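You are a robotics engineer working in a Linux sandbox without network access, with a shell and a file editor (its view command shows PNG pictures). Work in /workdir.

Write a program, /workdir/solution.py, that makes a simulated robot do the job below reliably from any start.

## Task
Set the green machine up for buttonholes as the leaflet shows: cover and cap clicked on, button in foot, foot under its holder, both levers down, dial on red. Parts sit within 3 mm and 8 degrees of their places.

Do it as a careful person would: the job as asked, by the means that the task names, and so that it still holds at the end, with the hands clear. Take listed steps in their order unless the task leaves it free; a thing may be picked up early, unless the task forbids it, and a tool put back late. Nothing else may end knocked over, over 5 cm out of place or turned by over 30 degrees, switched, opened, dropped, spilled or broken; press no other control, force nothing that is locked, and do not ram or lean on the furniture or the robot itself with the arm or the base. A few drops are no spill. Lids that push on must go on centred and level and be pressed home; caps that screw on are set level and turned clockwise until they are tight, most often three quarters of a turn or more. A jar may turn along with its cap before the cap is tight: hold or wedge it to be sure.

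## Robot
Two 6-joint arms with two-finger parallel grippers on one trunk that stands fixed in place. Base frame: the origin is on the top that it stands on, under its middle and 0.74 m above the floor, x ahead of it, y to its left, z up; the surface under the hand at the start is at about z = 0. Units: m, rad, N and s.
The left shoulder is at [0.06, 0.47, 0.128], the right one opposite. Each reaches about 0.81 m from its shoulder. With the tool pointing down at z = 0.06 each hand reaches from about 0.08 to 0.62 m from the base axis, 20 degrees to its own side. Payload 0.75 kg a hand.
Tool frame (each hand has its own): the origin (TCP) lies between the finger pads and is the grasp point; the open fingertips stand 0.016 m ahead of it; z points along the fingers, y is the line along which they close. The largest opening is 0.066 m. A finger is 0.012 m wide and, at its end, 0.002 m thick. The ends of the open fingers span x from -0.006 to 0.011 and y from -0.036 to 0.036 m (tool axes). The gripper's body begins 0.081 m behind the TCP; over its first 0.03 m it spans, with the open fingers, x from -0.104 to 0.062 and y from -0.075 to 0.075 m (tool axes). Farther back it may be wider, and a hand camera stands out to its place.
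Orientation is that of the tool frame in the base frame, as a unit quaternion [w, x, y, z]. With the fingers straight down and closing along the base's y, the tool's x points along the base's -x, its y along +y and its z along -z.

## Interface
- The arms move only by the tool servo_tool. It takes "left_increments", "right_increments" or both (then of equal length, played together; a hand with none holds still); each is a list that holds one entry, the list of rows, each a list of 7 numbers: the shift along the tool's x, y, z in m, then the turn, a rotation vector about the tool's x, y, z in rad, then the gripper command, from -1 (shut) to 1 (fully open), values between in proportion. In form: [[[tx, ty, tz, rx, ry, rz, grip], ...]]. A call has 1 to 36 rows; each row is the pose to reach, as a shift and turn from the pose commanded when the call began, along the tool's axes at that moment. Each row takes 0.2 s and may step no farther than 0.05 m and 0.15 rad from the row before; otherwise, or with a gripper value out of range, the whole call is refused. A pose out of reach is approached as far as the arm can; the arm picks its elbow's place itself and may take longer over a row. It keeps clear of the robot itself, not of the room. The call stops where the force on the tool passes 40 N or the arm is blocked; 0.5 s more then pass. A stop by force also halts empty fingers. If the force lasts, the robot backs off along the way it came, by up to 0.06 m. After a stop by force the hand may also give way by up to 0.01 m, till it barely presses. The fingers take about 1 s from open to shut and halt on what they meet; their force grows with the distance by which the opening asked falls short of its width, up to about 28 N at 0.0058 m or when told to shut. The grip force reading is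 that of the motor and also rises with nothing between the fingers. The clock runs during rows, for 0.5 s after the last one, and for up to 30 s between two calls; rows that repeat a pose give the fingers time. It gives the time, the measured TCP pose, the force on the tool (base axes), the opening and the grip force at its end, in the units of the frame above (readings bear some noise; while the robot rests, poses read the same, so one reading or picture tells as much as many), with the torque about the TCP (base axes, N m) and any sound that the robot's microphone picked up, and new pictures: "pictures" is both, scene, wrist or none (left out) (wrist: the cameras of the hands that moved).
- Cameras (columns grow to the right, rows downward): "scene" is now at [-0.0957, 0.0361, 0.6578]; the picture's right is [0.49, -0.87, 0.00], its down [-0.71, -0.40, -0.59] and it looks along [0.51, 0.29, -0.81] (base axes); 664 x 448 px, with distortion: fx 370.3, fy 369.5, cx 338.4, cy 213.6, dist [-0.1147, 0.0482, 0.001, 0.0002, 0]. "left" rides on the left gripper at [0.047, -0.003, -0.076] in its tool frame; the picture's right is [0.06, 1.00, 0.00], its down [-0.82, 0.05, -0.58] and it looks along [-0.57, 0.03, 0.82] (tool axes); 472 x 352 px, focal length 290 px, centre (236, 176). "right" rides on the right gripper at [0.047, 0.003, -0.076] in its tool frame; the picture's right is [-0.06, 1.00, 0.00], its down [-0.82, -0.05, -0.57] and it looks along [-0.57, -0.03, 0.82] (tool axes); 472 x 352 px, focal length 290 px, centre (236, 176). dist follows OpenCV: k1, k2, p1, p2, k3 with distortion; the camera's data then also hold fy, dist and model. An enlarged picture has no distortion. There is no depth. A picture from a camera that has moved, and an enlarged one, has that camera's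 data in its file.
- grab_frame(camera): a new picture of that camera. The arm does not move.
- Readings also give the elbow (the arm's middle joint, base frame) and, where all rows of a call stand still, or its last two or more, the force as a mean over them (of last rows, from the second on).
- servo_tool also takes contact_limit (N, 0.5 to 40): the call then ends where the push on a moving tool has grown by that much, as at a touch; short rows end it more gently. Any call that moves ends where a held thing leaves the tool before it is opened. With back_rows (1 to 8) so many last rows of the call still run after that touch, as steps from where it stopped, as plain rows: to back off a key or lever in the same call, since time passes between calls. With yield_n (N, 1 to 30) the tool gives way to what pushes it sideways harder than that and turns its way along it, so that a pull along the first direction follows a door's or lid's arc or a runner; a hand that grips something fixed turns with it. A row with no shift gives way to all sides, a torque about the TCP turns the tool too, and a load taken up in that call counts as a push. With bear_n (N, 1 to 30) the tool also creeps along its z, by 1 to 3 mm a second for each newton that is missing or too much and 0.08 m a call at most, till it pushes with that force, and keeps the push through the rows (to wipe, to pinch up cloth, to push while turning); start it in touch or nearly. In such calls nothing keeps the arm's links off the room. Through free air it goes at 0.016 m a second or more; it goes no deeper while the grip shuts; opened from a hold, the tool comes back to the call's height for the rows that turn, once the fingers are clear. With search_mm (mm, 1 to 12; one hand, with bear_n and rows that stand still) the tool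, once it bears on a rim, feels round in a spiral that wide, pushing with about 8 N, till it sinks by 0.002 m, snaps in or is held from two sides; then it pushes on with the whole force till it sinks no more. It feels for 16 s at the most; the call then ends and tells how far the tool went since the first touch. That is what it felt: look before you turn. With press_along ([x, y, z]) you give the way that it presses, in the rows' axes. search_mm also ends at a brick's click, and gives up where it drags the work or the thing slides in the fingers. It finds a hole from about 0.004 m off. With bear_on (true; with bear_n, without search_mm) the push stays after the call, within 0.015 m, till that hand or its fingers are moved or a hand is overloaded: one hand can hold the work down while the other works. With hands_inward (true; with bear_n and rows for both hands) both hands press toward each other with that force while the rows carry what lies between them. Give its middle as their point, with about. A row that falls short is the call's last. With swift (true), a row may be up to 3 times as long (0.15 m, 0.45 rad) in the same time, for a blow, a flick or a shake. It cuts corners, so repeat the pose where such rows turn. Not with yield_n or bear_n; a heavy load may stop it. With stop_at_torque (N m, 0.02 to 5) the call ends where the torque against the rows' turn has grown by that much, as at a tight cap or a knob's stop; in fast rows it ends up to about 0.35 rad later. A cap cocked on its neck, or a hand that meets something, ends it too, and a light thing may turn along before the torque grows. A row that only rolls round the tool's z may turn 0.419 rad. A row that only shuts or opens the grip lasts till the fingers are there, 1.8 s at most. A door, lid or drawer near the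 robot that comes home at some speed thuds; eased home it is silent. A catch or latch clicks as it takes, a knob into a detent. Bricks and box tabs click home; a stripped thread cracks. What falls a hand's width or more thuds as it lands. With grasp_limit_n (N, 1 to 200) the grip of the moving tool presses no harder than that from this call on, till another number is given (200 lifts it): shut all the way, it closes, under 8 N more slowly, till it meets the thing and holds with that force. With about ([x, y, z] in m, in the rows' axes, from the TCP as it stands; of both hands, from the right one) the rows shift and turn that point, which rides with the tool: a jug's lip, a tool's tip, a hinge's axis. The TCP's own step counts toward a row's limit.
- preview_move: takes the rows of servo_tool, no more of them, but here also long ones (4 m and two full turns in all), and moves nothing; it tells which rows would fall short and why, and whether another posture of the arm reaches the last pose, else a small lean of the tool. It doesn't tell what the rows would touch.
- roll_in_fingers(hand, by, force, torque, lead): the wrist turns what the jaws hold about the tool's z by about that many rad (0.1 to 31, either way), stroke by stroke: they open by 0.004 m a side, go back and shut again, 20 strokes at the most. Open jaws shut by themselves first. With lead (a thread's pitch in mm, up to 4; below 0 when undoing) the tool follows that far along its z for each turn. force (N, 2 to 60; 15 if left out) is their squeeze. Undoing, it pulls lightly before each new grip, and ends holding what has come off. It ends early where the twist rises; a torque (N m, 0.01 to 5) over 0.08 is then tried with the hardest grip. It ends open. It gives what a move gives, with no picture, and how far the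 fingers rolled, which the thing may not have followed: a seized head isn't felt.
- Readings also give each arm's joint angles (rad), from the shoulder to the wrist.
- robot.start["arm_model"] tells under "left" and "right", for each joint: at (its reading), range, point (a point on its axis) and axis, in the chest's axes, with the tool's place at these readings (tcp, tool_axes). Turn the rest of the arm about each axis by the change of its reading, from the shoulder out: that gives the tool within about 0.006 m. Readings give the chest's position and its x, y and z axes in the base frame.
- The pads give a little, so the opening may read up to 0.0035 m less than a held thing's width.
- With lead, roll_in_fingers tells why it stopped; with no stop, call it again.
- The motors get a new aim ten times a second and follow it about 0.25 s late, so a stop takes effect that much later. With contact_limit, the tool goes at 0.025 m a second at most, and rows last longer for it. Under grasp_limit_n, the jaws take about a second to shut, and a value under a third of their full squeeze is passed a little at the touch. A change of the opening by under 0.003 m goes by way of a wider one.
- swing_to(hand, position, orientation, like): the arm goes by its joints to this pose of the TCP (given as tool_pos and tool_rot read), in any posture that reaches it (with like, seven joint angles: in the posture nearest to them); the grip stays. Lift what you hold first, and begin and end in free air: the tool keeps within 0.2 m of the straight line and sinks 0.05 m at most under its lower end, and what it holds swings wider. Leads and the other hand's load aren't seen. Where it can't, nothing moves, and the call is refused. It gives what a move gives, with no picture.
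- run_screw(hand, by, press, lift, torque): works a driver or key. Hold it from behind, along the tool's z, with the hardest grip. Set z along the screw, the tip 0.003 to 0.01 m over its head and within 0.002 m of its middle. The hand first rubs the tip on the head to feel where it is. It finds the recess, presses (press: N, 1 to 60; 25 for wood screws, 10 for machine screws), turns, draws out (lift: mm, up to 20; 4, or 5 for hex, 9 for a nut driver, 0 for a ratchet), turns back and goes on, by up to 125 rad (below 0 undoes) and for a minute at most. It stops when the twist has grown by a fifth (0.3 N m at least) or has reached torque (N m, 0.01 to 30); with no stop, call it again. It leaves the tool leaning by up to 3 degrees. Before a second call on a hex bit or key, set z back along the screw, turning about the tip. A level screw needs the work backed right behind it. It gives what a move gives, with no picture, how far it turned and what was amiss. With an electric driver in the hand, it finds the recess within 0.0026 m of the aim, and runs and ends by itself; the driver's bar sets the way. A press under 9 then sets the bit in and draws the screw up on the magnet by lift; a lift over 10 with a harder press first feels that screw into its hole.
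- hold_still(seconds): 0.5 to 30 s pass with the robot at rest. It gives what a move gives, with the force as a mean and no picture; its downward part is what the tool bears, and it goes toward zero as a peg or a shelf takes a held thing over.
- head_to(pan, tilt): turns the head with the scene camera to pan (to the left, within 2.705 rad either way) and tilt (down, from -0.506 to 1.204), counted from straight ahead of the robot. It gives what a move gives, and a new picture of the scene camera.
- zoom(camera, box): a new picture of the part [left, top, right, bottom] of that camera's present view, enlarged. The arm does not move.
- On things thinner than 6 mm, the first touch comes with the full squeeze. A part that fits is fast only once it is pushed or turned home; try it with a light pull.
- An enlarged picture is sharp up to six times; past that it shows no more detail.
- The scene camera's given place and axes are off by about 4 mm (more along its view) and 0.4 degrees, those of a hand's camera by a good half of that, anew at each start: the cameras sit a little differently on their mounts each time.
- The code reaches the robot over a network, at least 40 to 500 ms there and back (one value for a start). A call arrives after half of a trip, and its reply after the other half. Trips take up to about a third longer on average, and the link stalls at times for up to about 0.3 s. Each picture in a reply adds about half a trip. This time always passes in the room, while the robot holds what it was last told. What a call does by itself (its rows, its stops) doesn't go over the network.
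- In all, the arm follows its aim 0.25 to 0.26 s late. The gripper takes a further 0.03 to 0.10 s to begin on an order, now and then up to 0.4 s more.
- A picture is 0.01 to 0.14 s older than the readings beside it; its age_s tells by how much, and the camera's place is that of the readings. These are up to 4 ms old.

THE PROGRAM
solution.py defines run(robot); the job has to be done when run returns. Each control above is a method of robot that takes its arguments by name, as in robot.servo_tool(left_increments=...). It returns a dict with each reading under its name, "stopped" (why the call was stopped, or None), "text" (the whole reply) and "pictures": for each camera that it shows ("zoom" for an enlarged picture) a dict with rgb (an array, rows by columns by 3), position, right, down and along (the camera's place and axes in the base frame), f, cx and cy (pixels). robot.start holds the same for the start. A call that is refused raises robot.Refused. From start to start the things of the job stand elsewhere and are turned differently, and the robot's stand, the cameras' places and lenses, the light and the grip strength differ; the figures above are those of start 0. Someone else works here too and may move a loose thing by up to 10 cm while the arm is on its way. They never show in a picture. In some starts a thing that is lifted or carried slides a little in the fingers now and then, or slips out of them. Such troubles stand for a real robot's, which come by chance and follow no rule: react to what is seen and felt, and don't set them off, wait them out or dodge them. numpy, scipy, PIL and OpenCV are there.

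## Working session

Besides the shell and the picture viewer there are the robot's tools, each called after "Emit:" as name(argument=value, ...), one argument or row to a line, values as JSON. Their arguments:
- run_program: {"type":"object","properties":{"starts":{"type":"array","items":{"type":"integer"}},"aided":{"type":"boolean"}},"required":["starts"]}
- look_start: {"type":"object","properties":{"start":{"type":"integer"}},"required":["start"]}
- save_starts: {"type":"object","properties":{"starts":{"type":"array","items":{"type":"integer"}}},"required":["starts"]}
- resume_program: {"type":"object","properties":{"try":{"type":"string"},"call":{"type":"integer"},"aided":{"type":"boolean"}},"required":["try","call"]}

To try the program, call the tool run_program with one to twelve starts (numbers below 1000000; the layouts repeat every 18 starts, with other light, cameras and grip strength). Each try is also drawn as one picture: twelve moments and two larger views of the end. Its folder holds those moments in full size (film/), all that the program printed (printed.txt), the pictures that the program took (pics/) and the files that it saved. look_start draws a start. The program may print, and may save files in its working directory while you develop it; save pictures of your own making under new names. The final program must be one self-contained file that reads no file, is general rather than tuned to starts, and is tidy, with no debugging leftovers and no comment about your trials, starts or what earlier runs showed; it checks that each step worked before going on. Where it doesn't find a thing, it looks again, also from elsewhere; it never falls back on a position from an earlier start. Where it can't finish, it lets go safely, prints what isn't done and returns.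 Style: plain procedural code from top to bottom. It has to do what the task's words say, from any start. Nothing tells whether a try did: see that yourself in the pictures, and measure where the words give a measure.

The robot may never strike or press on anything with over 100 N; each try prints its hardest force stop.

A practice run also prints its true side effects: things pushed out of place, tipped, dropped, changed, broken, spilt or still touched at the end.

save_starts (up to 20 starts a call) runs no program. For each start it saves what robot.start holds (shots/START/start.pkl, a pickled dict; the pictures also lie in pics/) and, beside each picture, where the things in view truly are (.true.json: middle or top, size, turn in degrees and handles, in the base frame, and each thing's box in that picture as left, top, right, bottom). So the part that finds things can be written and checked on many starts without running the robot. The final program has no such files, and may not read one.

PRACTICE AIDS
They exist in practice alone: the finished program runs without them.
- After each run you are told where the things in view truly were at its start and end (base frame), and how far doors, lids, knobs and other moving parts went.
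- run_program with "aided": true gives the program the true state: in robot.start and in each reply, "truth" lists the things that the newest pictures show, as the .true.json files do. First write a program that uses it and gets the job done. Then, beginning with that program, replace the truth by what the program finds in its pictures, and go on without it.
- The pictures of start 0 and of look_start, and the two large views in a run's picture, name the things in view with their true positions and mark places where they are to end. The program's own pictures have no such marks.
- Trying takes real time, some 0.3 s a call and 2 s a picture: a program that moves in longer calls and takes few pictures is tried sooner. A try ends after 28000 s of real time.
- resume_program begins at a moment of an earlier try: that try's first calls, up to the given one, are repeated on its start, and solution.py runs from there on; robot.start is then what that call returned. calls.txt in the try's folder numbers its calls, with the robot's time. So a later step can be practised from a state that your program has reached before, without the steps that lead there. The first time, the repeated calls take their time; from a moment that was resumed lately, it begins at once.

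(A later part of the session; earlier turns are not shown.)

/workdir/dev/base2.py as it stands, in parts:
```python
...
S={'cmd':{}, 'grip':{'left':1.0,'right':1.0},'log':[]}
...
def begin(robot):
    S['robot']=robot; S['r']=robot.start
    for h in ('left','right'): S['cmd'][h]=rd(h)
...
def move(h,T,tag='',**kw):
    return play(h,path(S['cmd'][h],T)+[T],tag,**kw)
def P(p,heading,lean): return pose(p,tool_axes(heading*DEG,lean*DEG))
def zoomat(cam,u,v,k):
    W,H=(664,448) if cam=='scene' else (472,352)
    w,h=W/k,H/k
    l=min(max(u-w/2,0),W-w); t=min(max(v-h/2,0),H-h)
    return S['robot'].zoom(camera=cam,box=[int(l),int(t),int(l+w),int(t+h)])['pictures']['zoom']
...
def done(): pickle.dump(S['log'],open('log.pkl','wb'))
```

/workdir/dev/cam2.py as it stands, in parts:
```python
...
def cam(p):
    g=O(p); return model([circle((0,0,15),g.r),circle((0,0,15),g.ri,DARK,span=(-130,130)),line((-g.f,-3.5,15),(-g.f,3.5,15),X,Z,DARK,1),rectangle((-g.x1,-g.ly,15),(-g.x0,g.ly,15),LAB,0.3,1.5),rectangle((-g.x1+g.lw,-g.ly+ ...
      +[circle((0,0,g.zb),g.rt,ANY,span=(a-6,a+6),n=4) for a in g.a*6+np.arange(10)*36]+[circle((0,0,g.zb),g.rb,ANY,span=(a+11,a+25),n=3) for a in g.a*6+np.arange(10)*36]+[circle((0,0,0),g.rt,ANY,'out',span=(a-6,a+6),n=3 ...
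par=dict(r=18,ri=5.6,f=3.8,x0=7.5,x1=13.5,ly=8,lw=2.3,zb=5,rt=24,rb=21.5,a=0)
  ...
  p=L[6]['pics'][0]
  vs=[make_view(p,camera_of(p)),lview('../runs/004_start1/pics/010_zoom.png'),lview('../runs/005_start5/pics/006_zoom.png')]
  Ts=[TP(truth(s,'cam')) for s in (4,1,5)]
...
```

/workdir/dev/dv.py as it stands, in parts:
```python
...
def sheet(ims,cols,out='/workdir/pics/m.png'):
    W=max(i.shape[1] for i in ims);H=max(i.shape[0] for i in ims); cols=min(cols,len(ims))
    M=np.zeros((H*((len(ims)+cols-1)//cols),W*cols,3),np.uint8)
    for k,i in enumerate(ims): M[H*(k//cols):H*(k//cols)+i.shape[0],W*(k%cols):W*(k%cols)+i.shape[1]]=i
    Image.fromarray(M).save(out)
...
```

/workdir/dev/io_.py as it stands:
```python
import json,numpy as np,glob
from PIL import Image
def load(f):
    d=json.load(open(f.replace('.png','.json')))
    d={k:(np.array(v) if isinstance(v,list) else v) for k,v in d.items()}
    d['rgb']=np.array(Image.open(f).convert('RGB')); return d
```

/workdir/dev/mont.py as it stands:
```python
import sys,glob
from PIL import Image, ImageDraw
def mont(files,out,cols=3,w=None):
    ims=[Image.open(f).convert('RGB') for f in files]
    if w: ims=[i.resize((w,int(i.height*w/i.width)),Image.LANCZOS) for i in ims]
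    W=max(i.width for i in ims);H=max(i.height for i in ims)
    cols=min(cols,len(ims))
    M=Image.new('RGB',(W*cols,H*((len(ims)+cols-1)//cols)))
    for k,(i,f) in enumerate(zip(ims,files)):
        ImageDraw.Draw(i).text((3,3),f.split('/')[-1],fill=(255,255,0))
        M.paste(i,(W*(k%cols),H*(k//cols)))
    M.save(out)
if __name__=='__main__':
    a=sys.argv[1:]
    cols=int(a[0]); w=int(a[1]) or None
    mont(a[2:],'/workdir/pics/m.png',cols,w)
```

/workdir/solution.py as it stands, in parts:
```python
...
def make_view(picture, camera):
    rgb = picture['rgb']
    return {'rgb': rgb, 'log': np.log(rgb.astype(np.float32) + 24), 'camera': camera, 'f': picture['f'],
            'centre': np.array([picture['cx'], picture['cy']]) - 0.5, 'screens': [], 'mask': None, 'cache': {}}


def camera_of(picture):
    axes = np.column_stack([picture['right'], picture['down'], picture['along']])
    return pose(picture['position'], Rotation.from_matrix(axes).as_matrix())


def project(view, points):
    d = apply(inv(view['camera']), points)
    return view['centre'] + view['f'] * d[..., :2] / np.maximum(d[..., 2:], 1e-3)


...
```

View /workdir/pics/m.png

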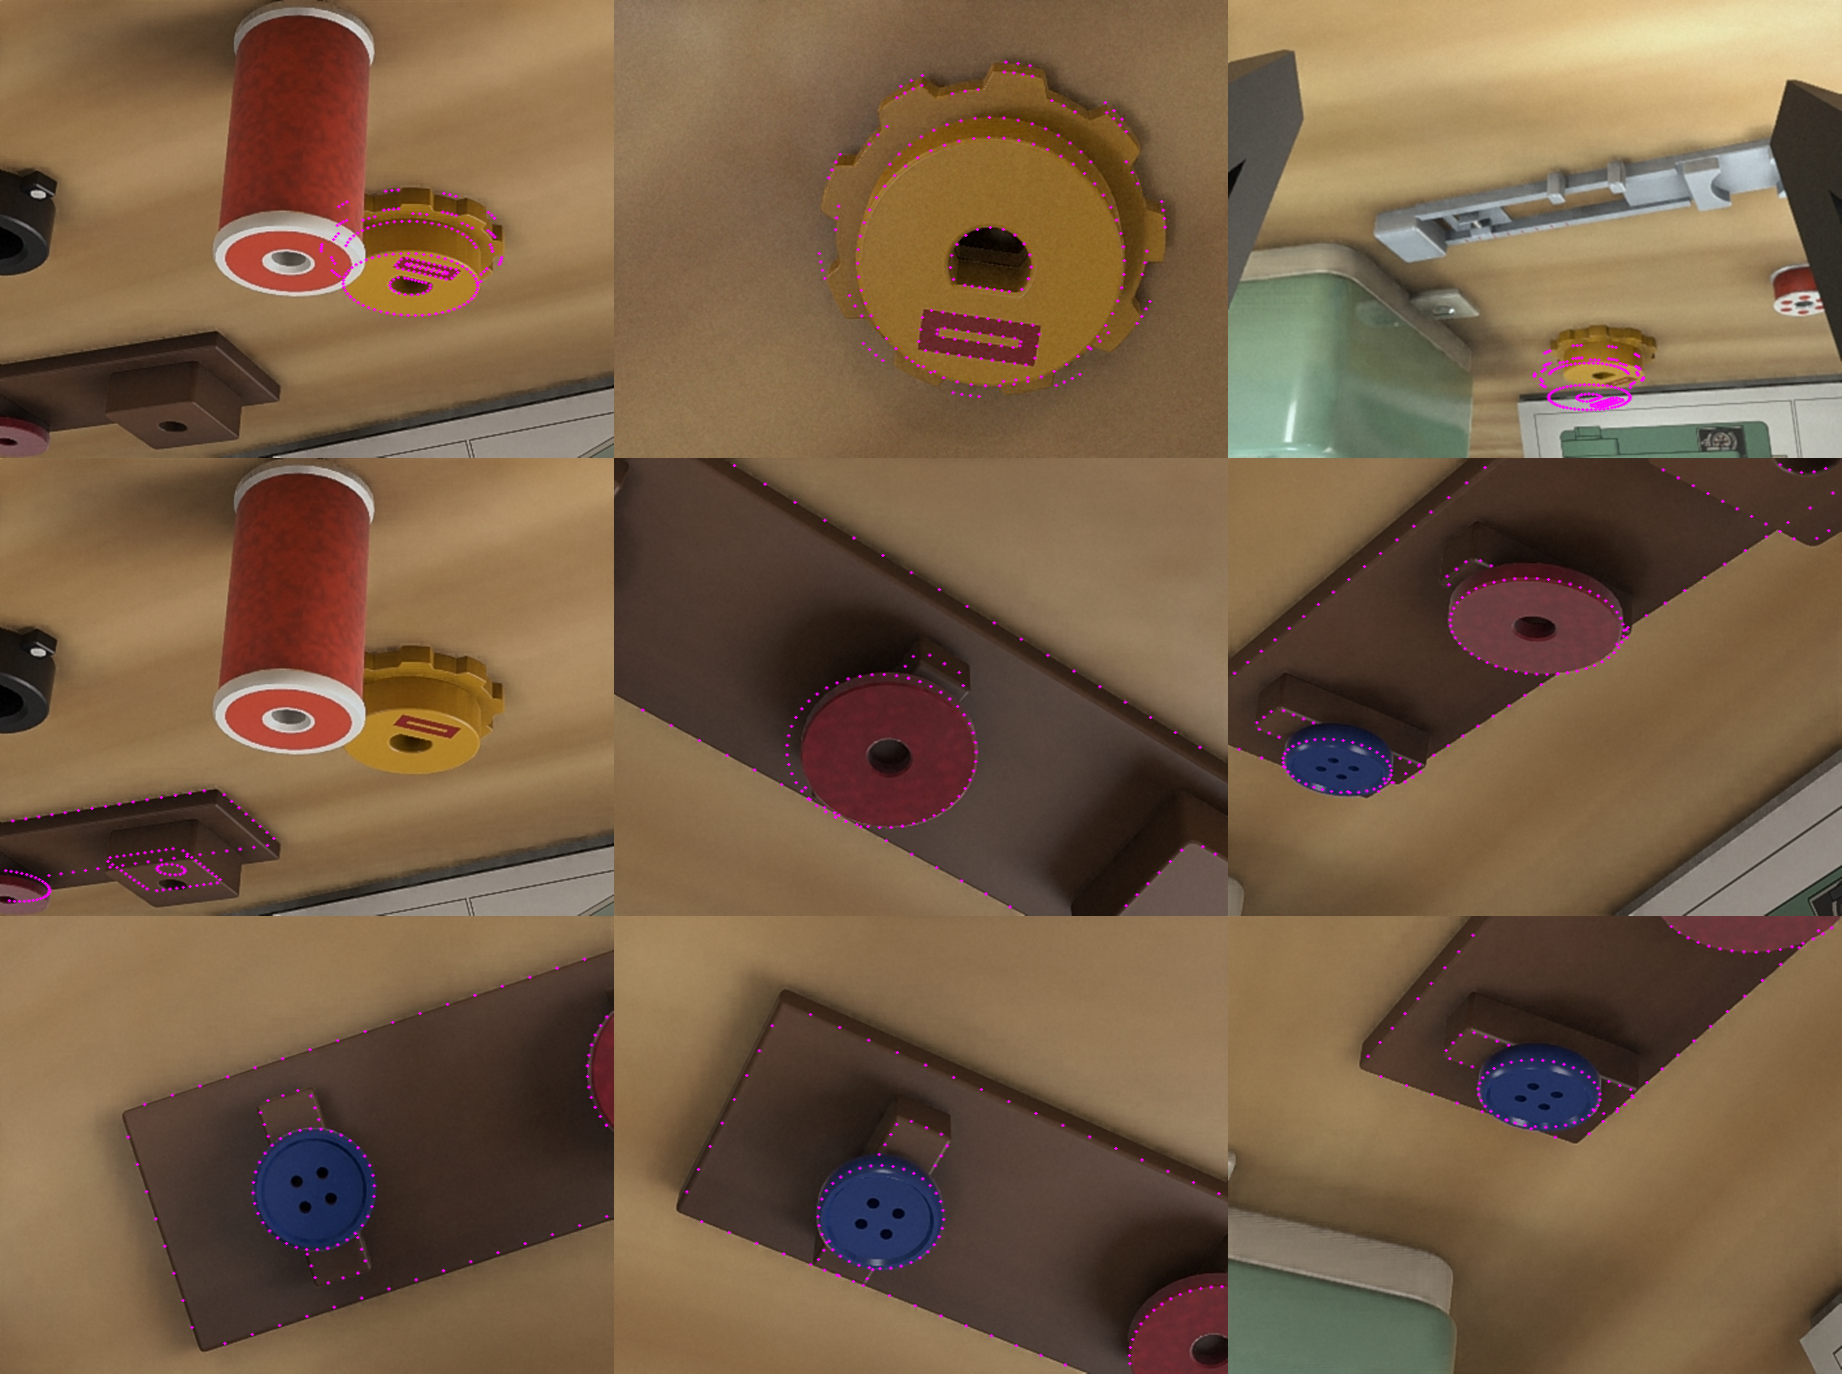

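```bash
cd /workdir/dev
sed -i 's/np.arange(10)\*36/np.arange(9)*40/g; s/span=(a+11,a+25)/span=(a+13,a+27)/' cam2.py; sed -i "s/,lview('..\/runs\/005_start5\/pics\/006_zoom.png')\]/]/" cam2.py; python3 cam2.py | head -4
python3 - <<'E'
from dv import *
L=pickle.load(open('../runs/008_start15/log.pkl','rb'))
print([ (k,v['centre']) for k,v in L[0]['truth'].items()])
ims=[p['rgb'] for p in L[0]['pics']]+[e['pics'][0]['rgb'] for e in L[1:]]+[load('../runs/008_start15/pics/001_scene.png')['rgb']]
sheet(ims,3)
E
```

```text
0.6198445068702945 [ -8.04  -6.83 -18.81] [ 0.63  3.7  -1.39]
0.6564505508996742 [ 0.88 -9.42  4.47] [-2.1  -0.34  1.79]
median resid 0.39
r=17.68, ri=5.39, f=3.28, x0=7.60, x1=13.55, ly=7.94, lw=2.28, zb=5.00, rb=21.60, a=-0.00(±1.0)
[('black bobbin basket', [0.078, 0.281, 0.007]), ('plastic bobbin', [0.175, 0.271, 0.006]), ('yellow buttonhole cam', [0.371, 0.464, 0.008]), ('red felt washer', [0.382, 0.299, 0.016]), ('silk reel', [0.065, 0.344, 0.027]), ('grey sliding foot', [0.247, 0.21, 0.005]), ('coat button', [0.399, 0.24, 0.017]), ('smoked well cover', [0.267, 0.456, 0.006]), ('reel cap', [0.161, 0.092, 0.008]), ('green pattern dial', [0.285, -0.162, 0.156]), ('red trip lever', [0.383, 0.057, 0.132]), ('small parts rest', [0.382, 0.299, 0.01]), ('cream lifter lever', [0.326, -0.038, 0.153]), ('buttonhole leaflet', [0.583, 0.304, 0.133])]
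```

View /workdir/pics/m.png

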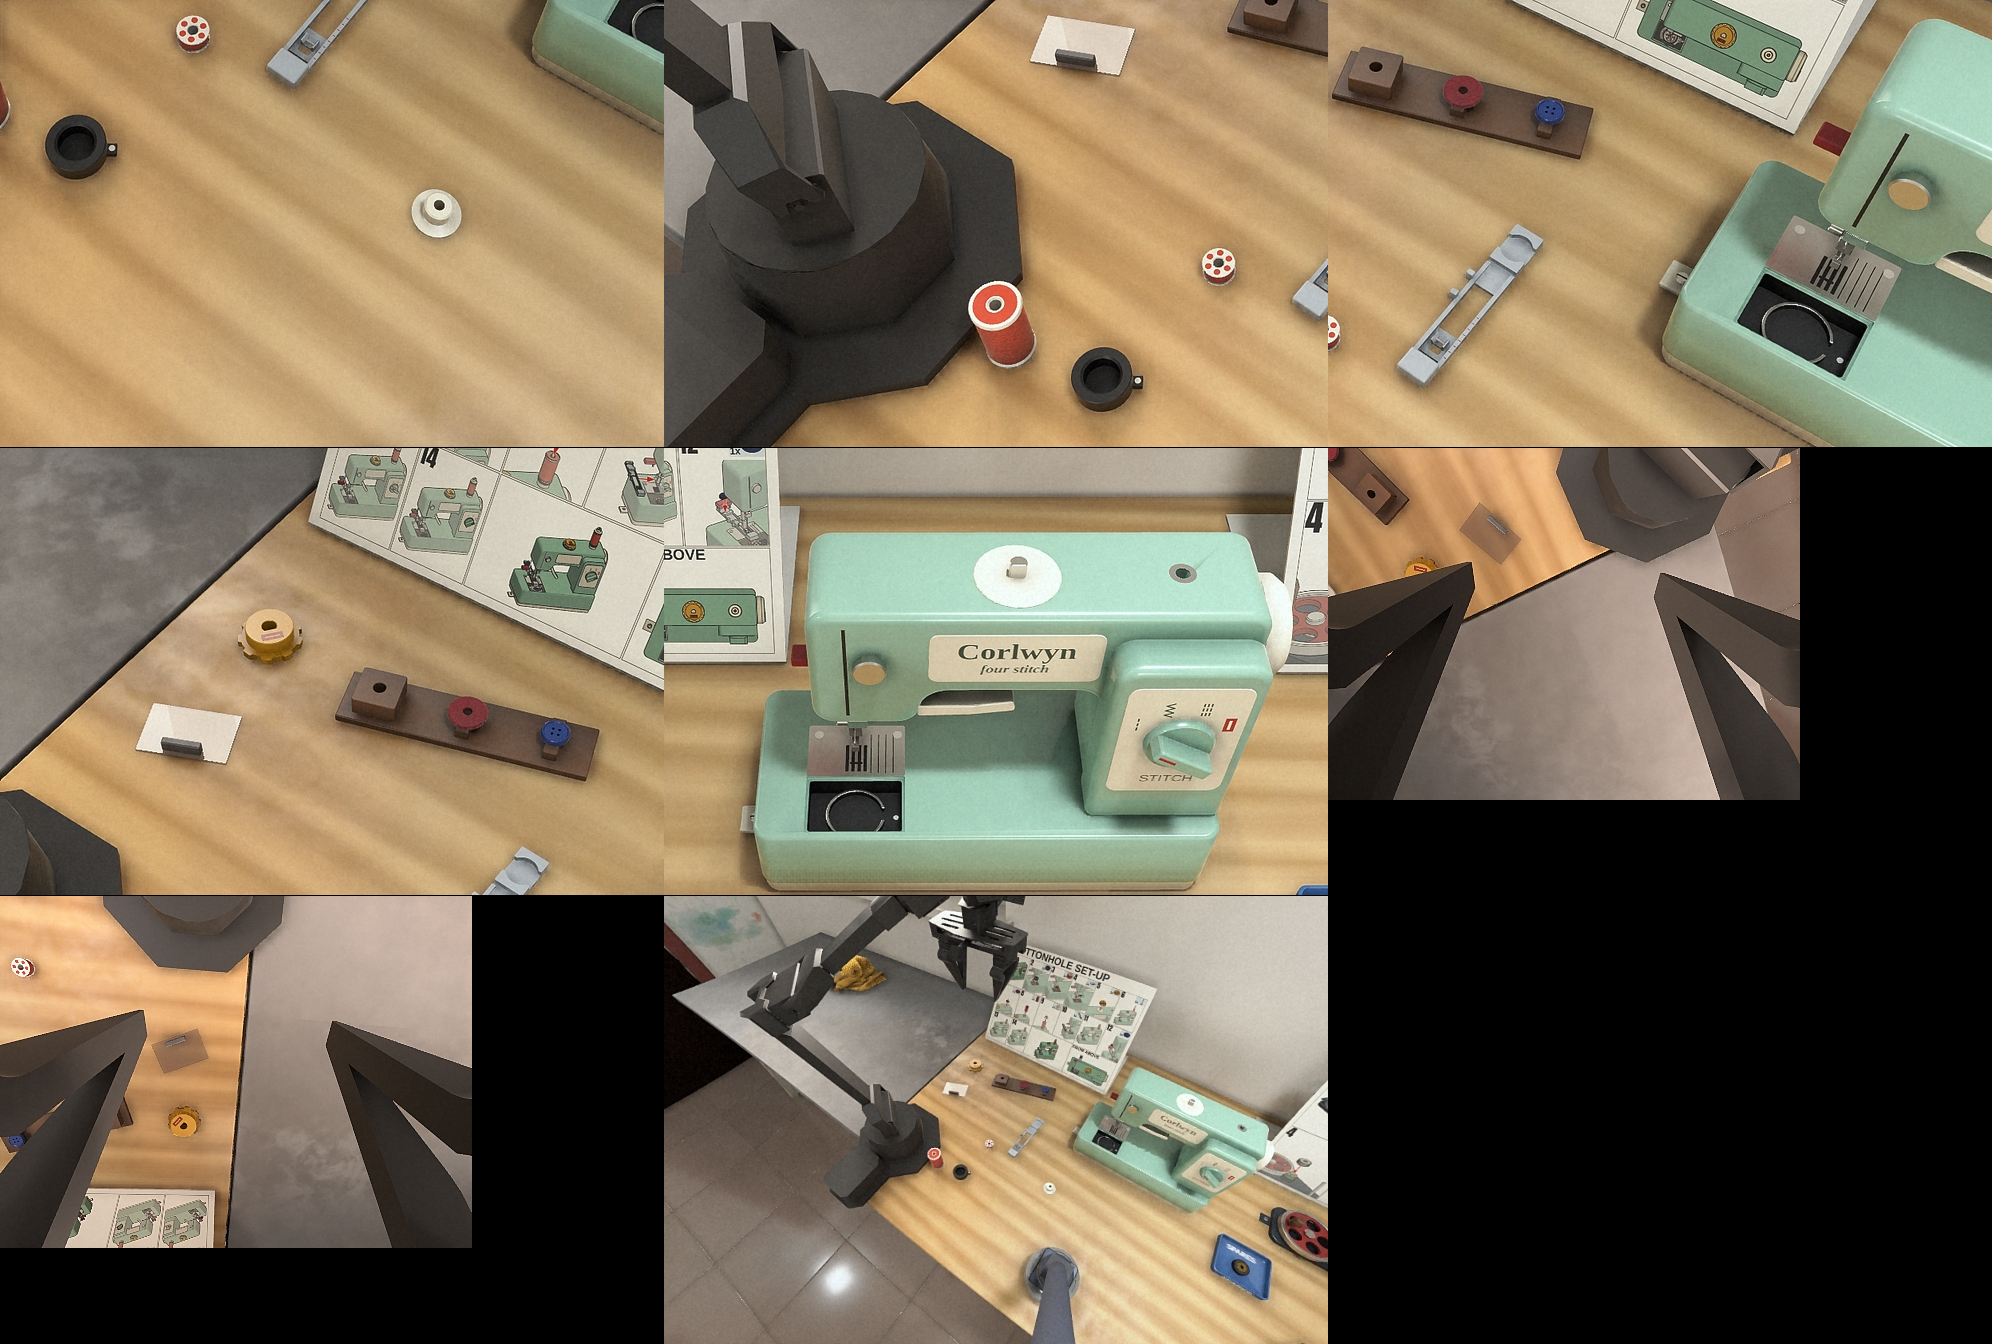

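```bash
cd /workdir; ls runs/008_start15 runs/008_start15/film; cat runs/008_start15/printed.txt | head; python3 dev/mont.py 2 900 $(ls runs/008_start15/film/* | tail -2) shots/15/pics/000_left.png shots/15/pics/000_right.png
```

```text
runs/008_start15:
calls.txt
film
film.png
log.pkl
pics
printed.txt
solution.py

runs/008_start15/film:
00_0s.png
01_0s.png
02_1s.png
03_1s.png
04_1s.png
05_3s.png
06_3s.png
07_9s.png
08_9s.png
09_9s.png
10_9s.png
11_9s.png
```

View /workdir/pics/m.png

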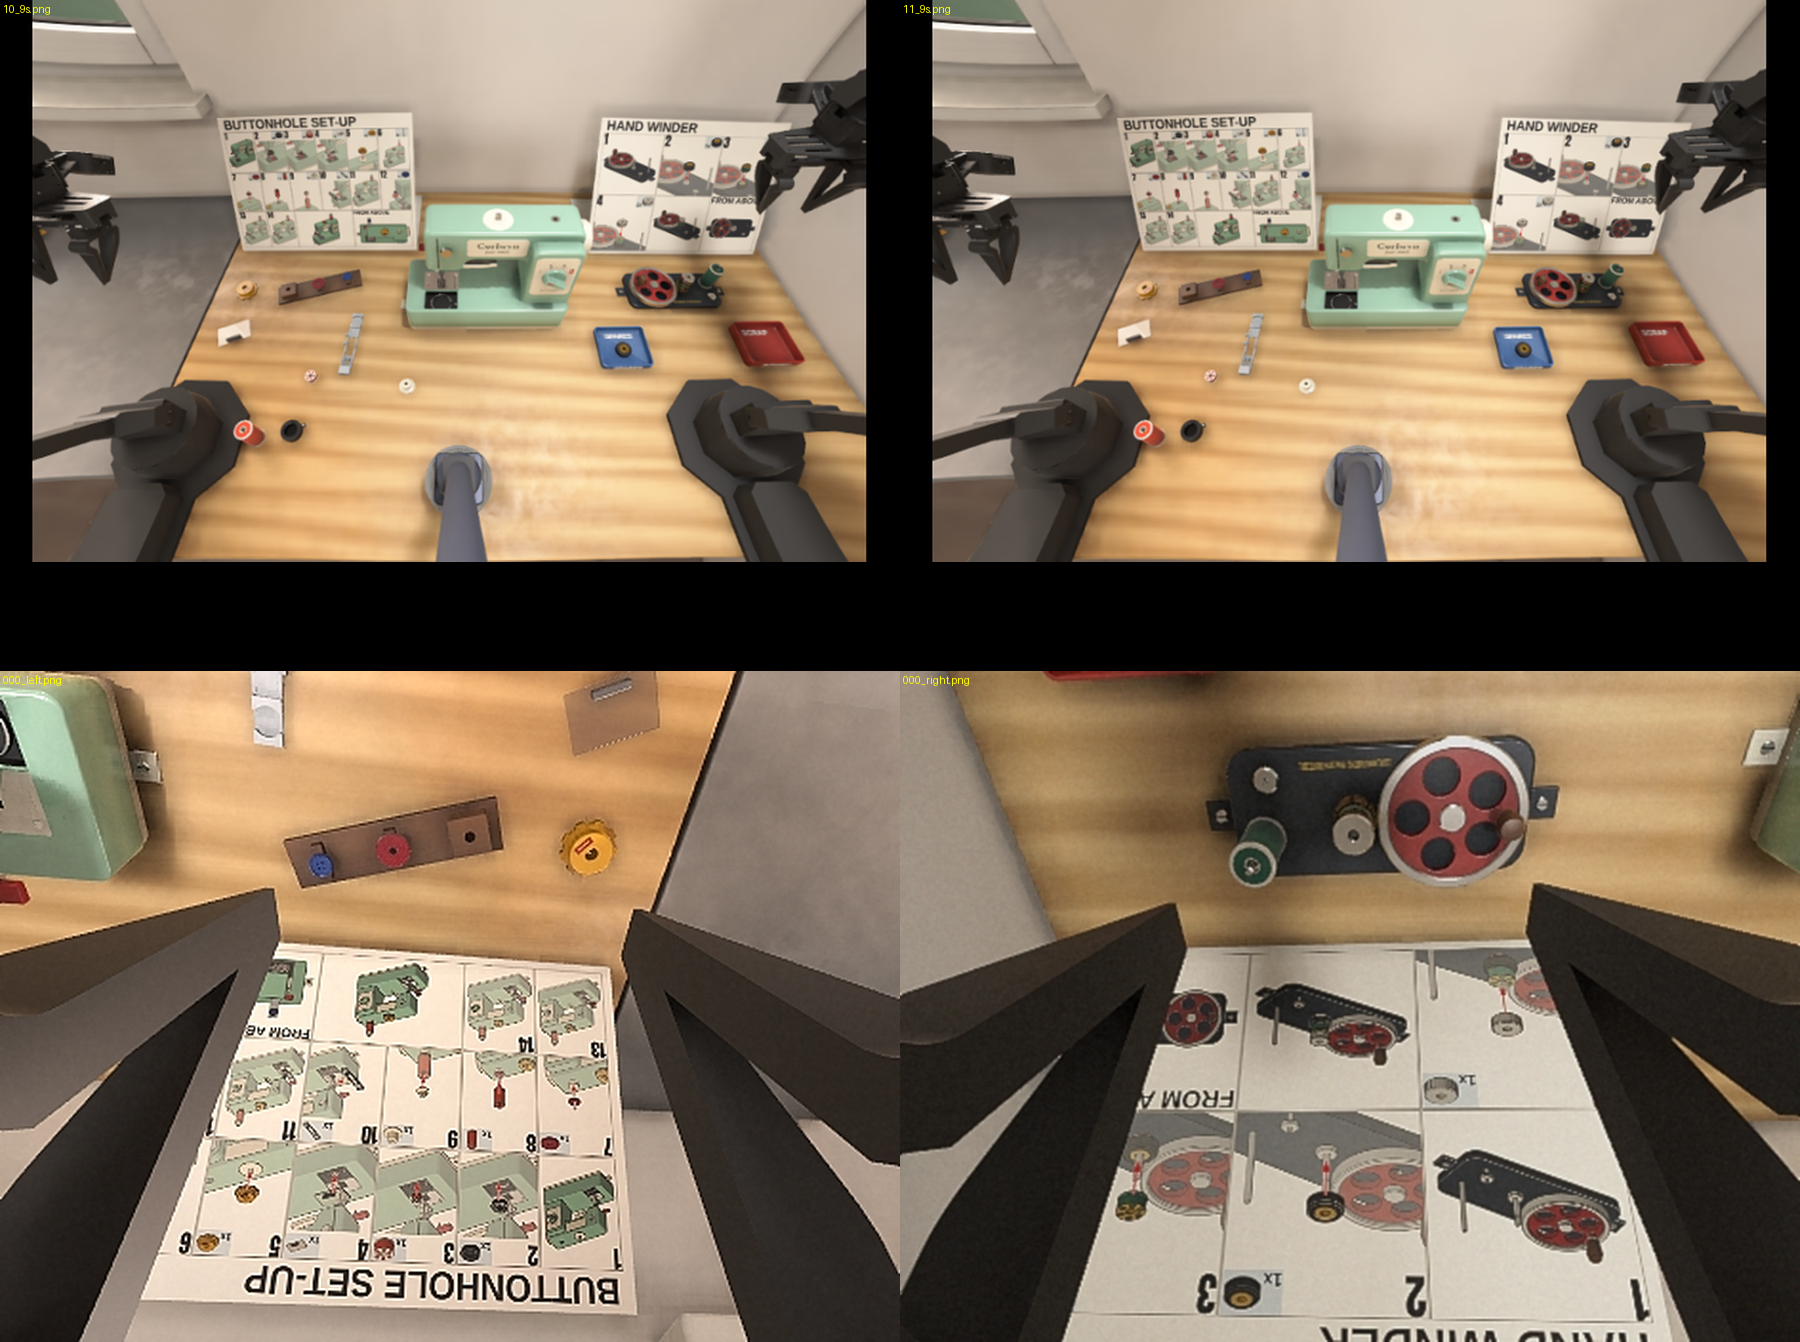

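```bash
cd /workdir; cat > dev/t.py <<'E'
def run(robot):
  try:
    begin(robot); h='left'
    T={t['name']:t for t in robot.start['truth']}
    r=robot.head_to(pan=0.45,tilt=0.98); sv=make_view(r['pictures']['scene'],camera_of(r['pictures']['scene']))
    T.update({t['name']:t for t in r['truth']})
    tiles=[r['pictures']['scene']]
    for x,y in ((0.12,0.10),(0.14,0.38),(0.38,0.14),(0.38,0.42)):
        tiles.append(zoomat('scene',*project(sv,[x,y,0.0]),1150/sv['f']))
    tiles.append(zoomat('scene',*project(sv,[0.37,-0.04,0.15]),950/sv['f']))
    S['log'].append(dict(tag='tiles',pics=tiles,truth=T,keys=list(robot.zoom(camera='left',box=[0,0,472,352]).keys())))
    if 'long spool spindle' not in T:
        move(h,P([0.3,0.3,0.38],-40,10));r=move(h,P([0.42,0.12,0.33],-45,15),pictures='wrist'); S['log'][-1]['truth']=r['truth']
        print([(t['name'],t['centre']) for t in r['truth']])
  finally: done()
E
cat src/[a-c]_*.py dev/base2.py dev/t.py > solution.py
```

```text
(no output)
```

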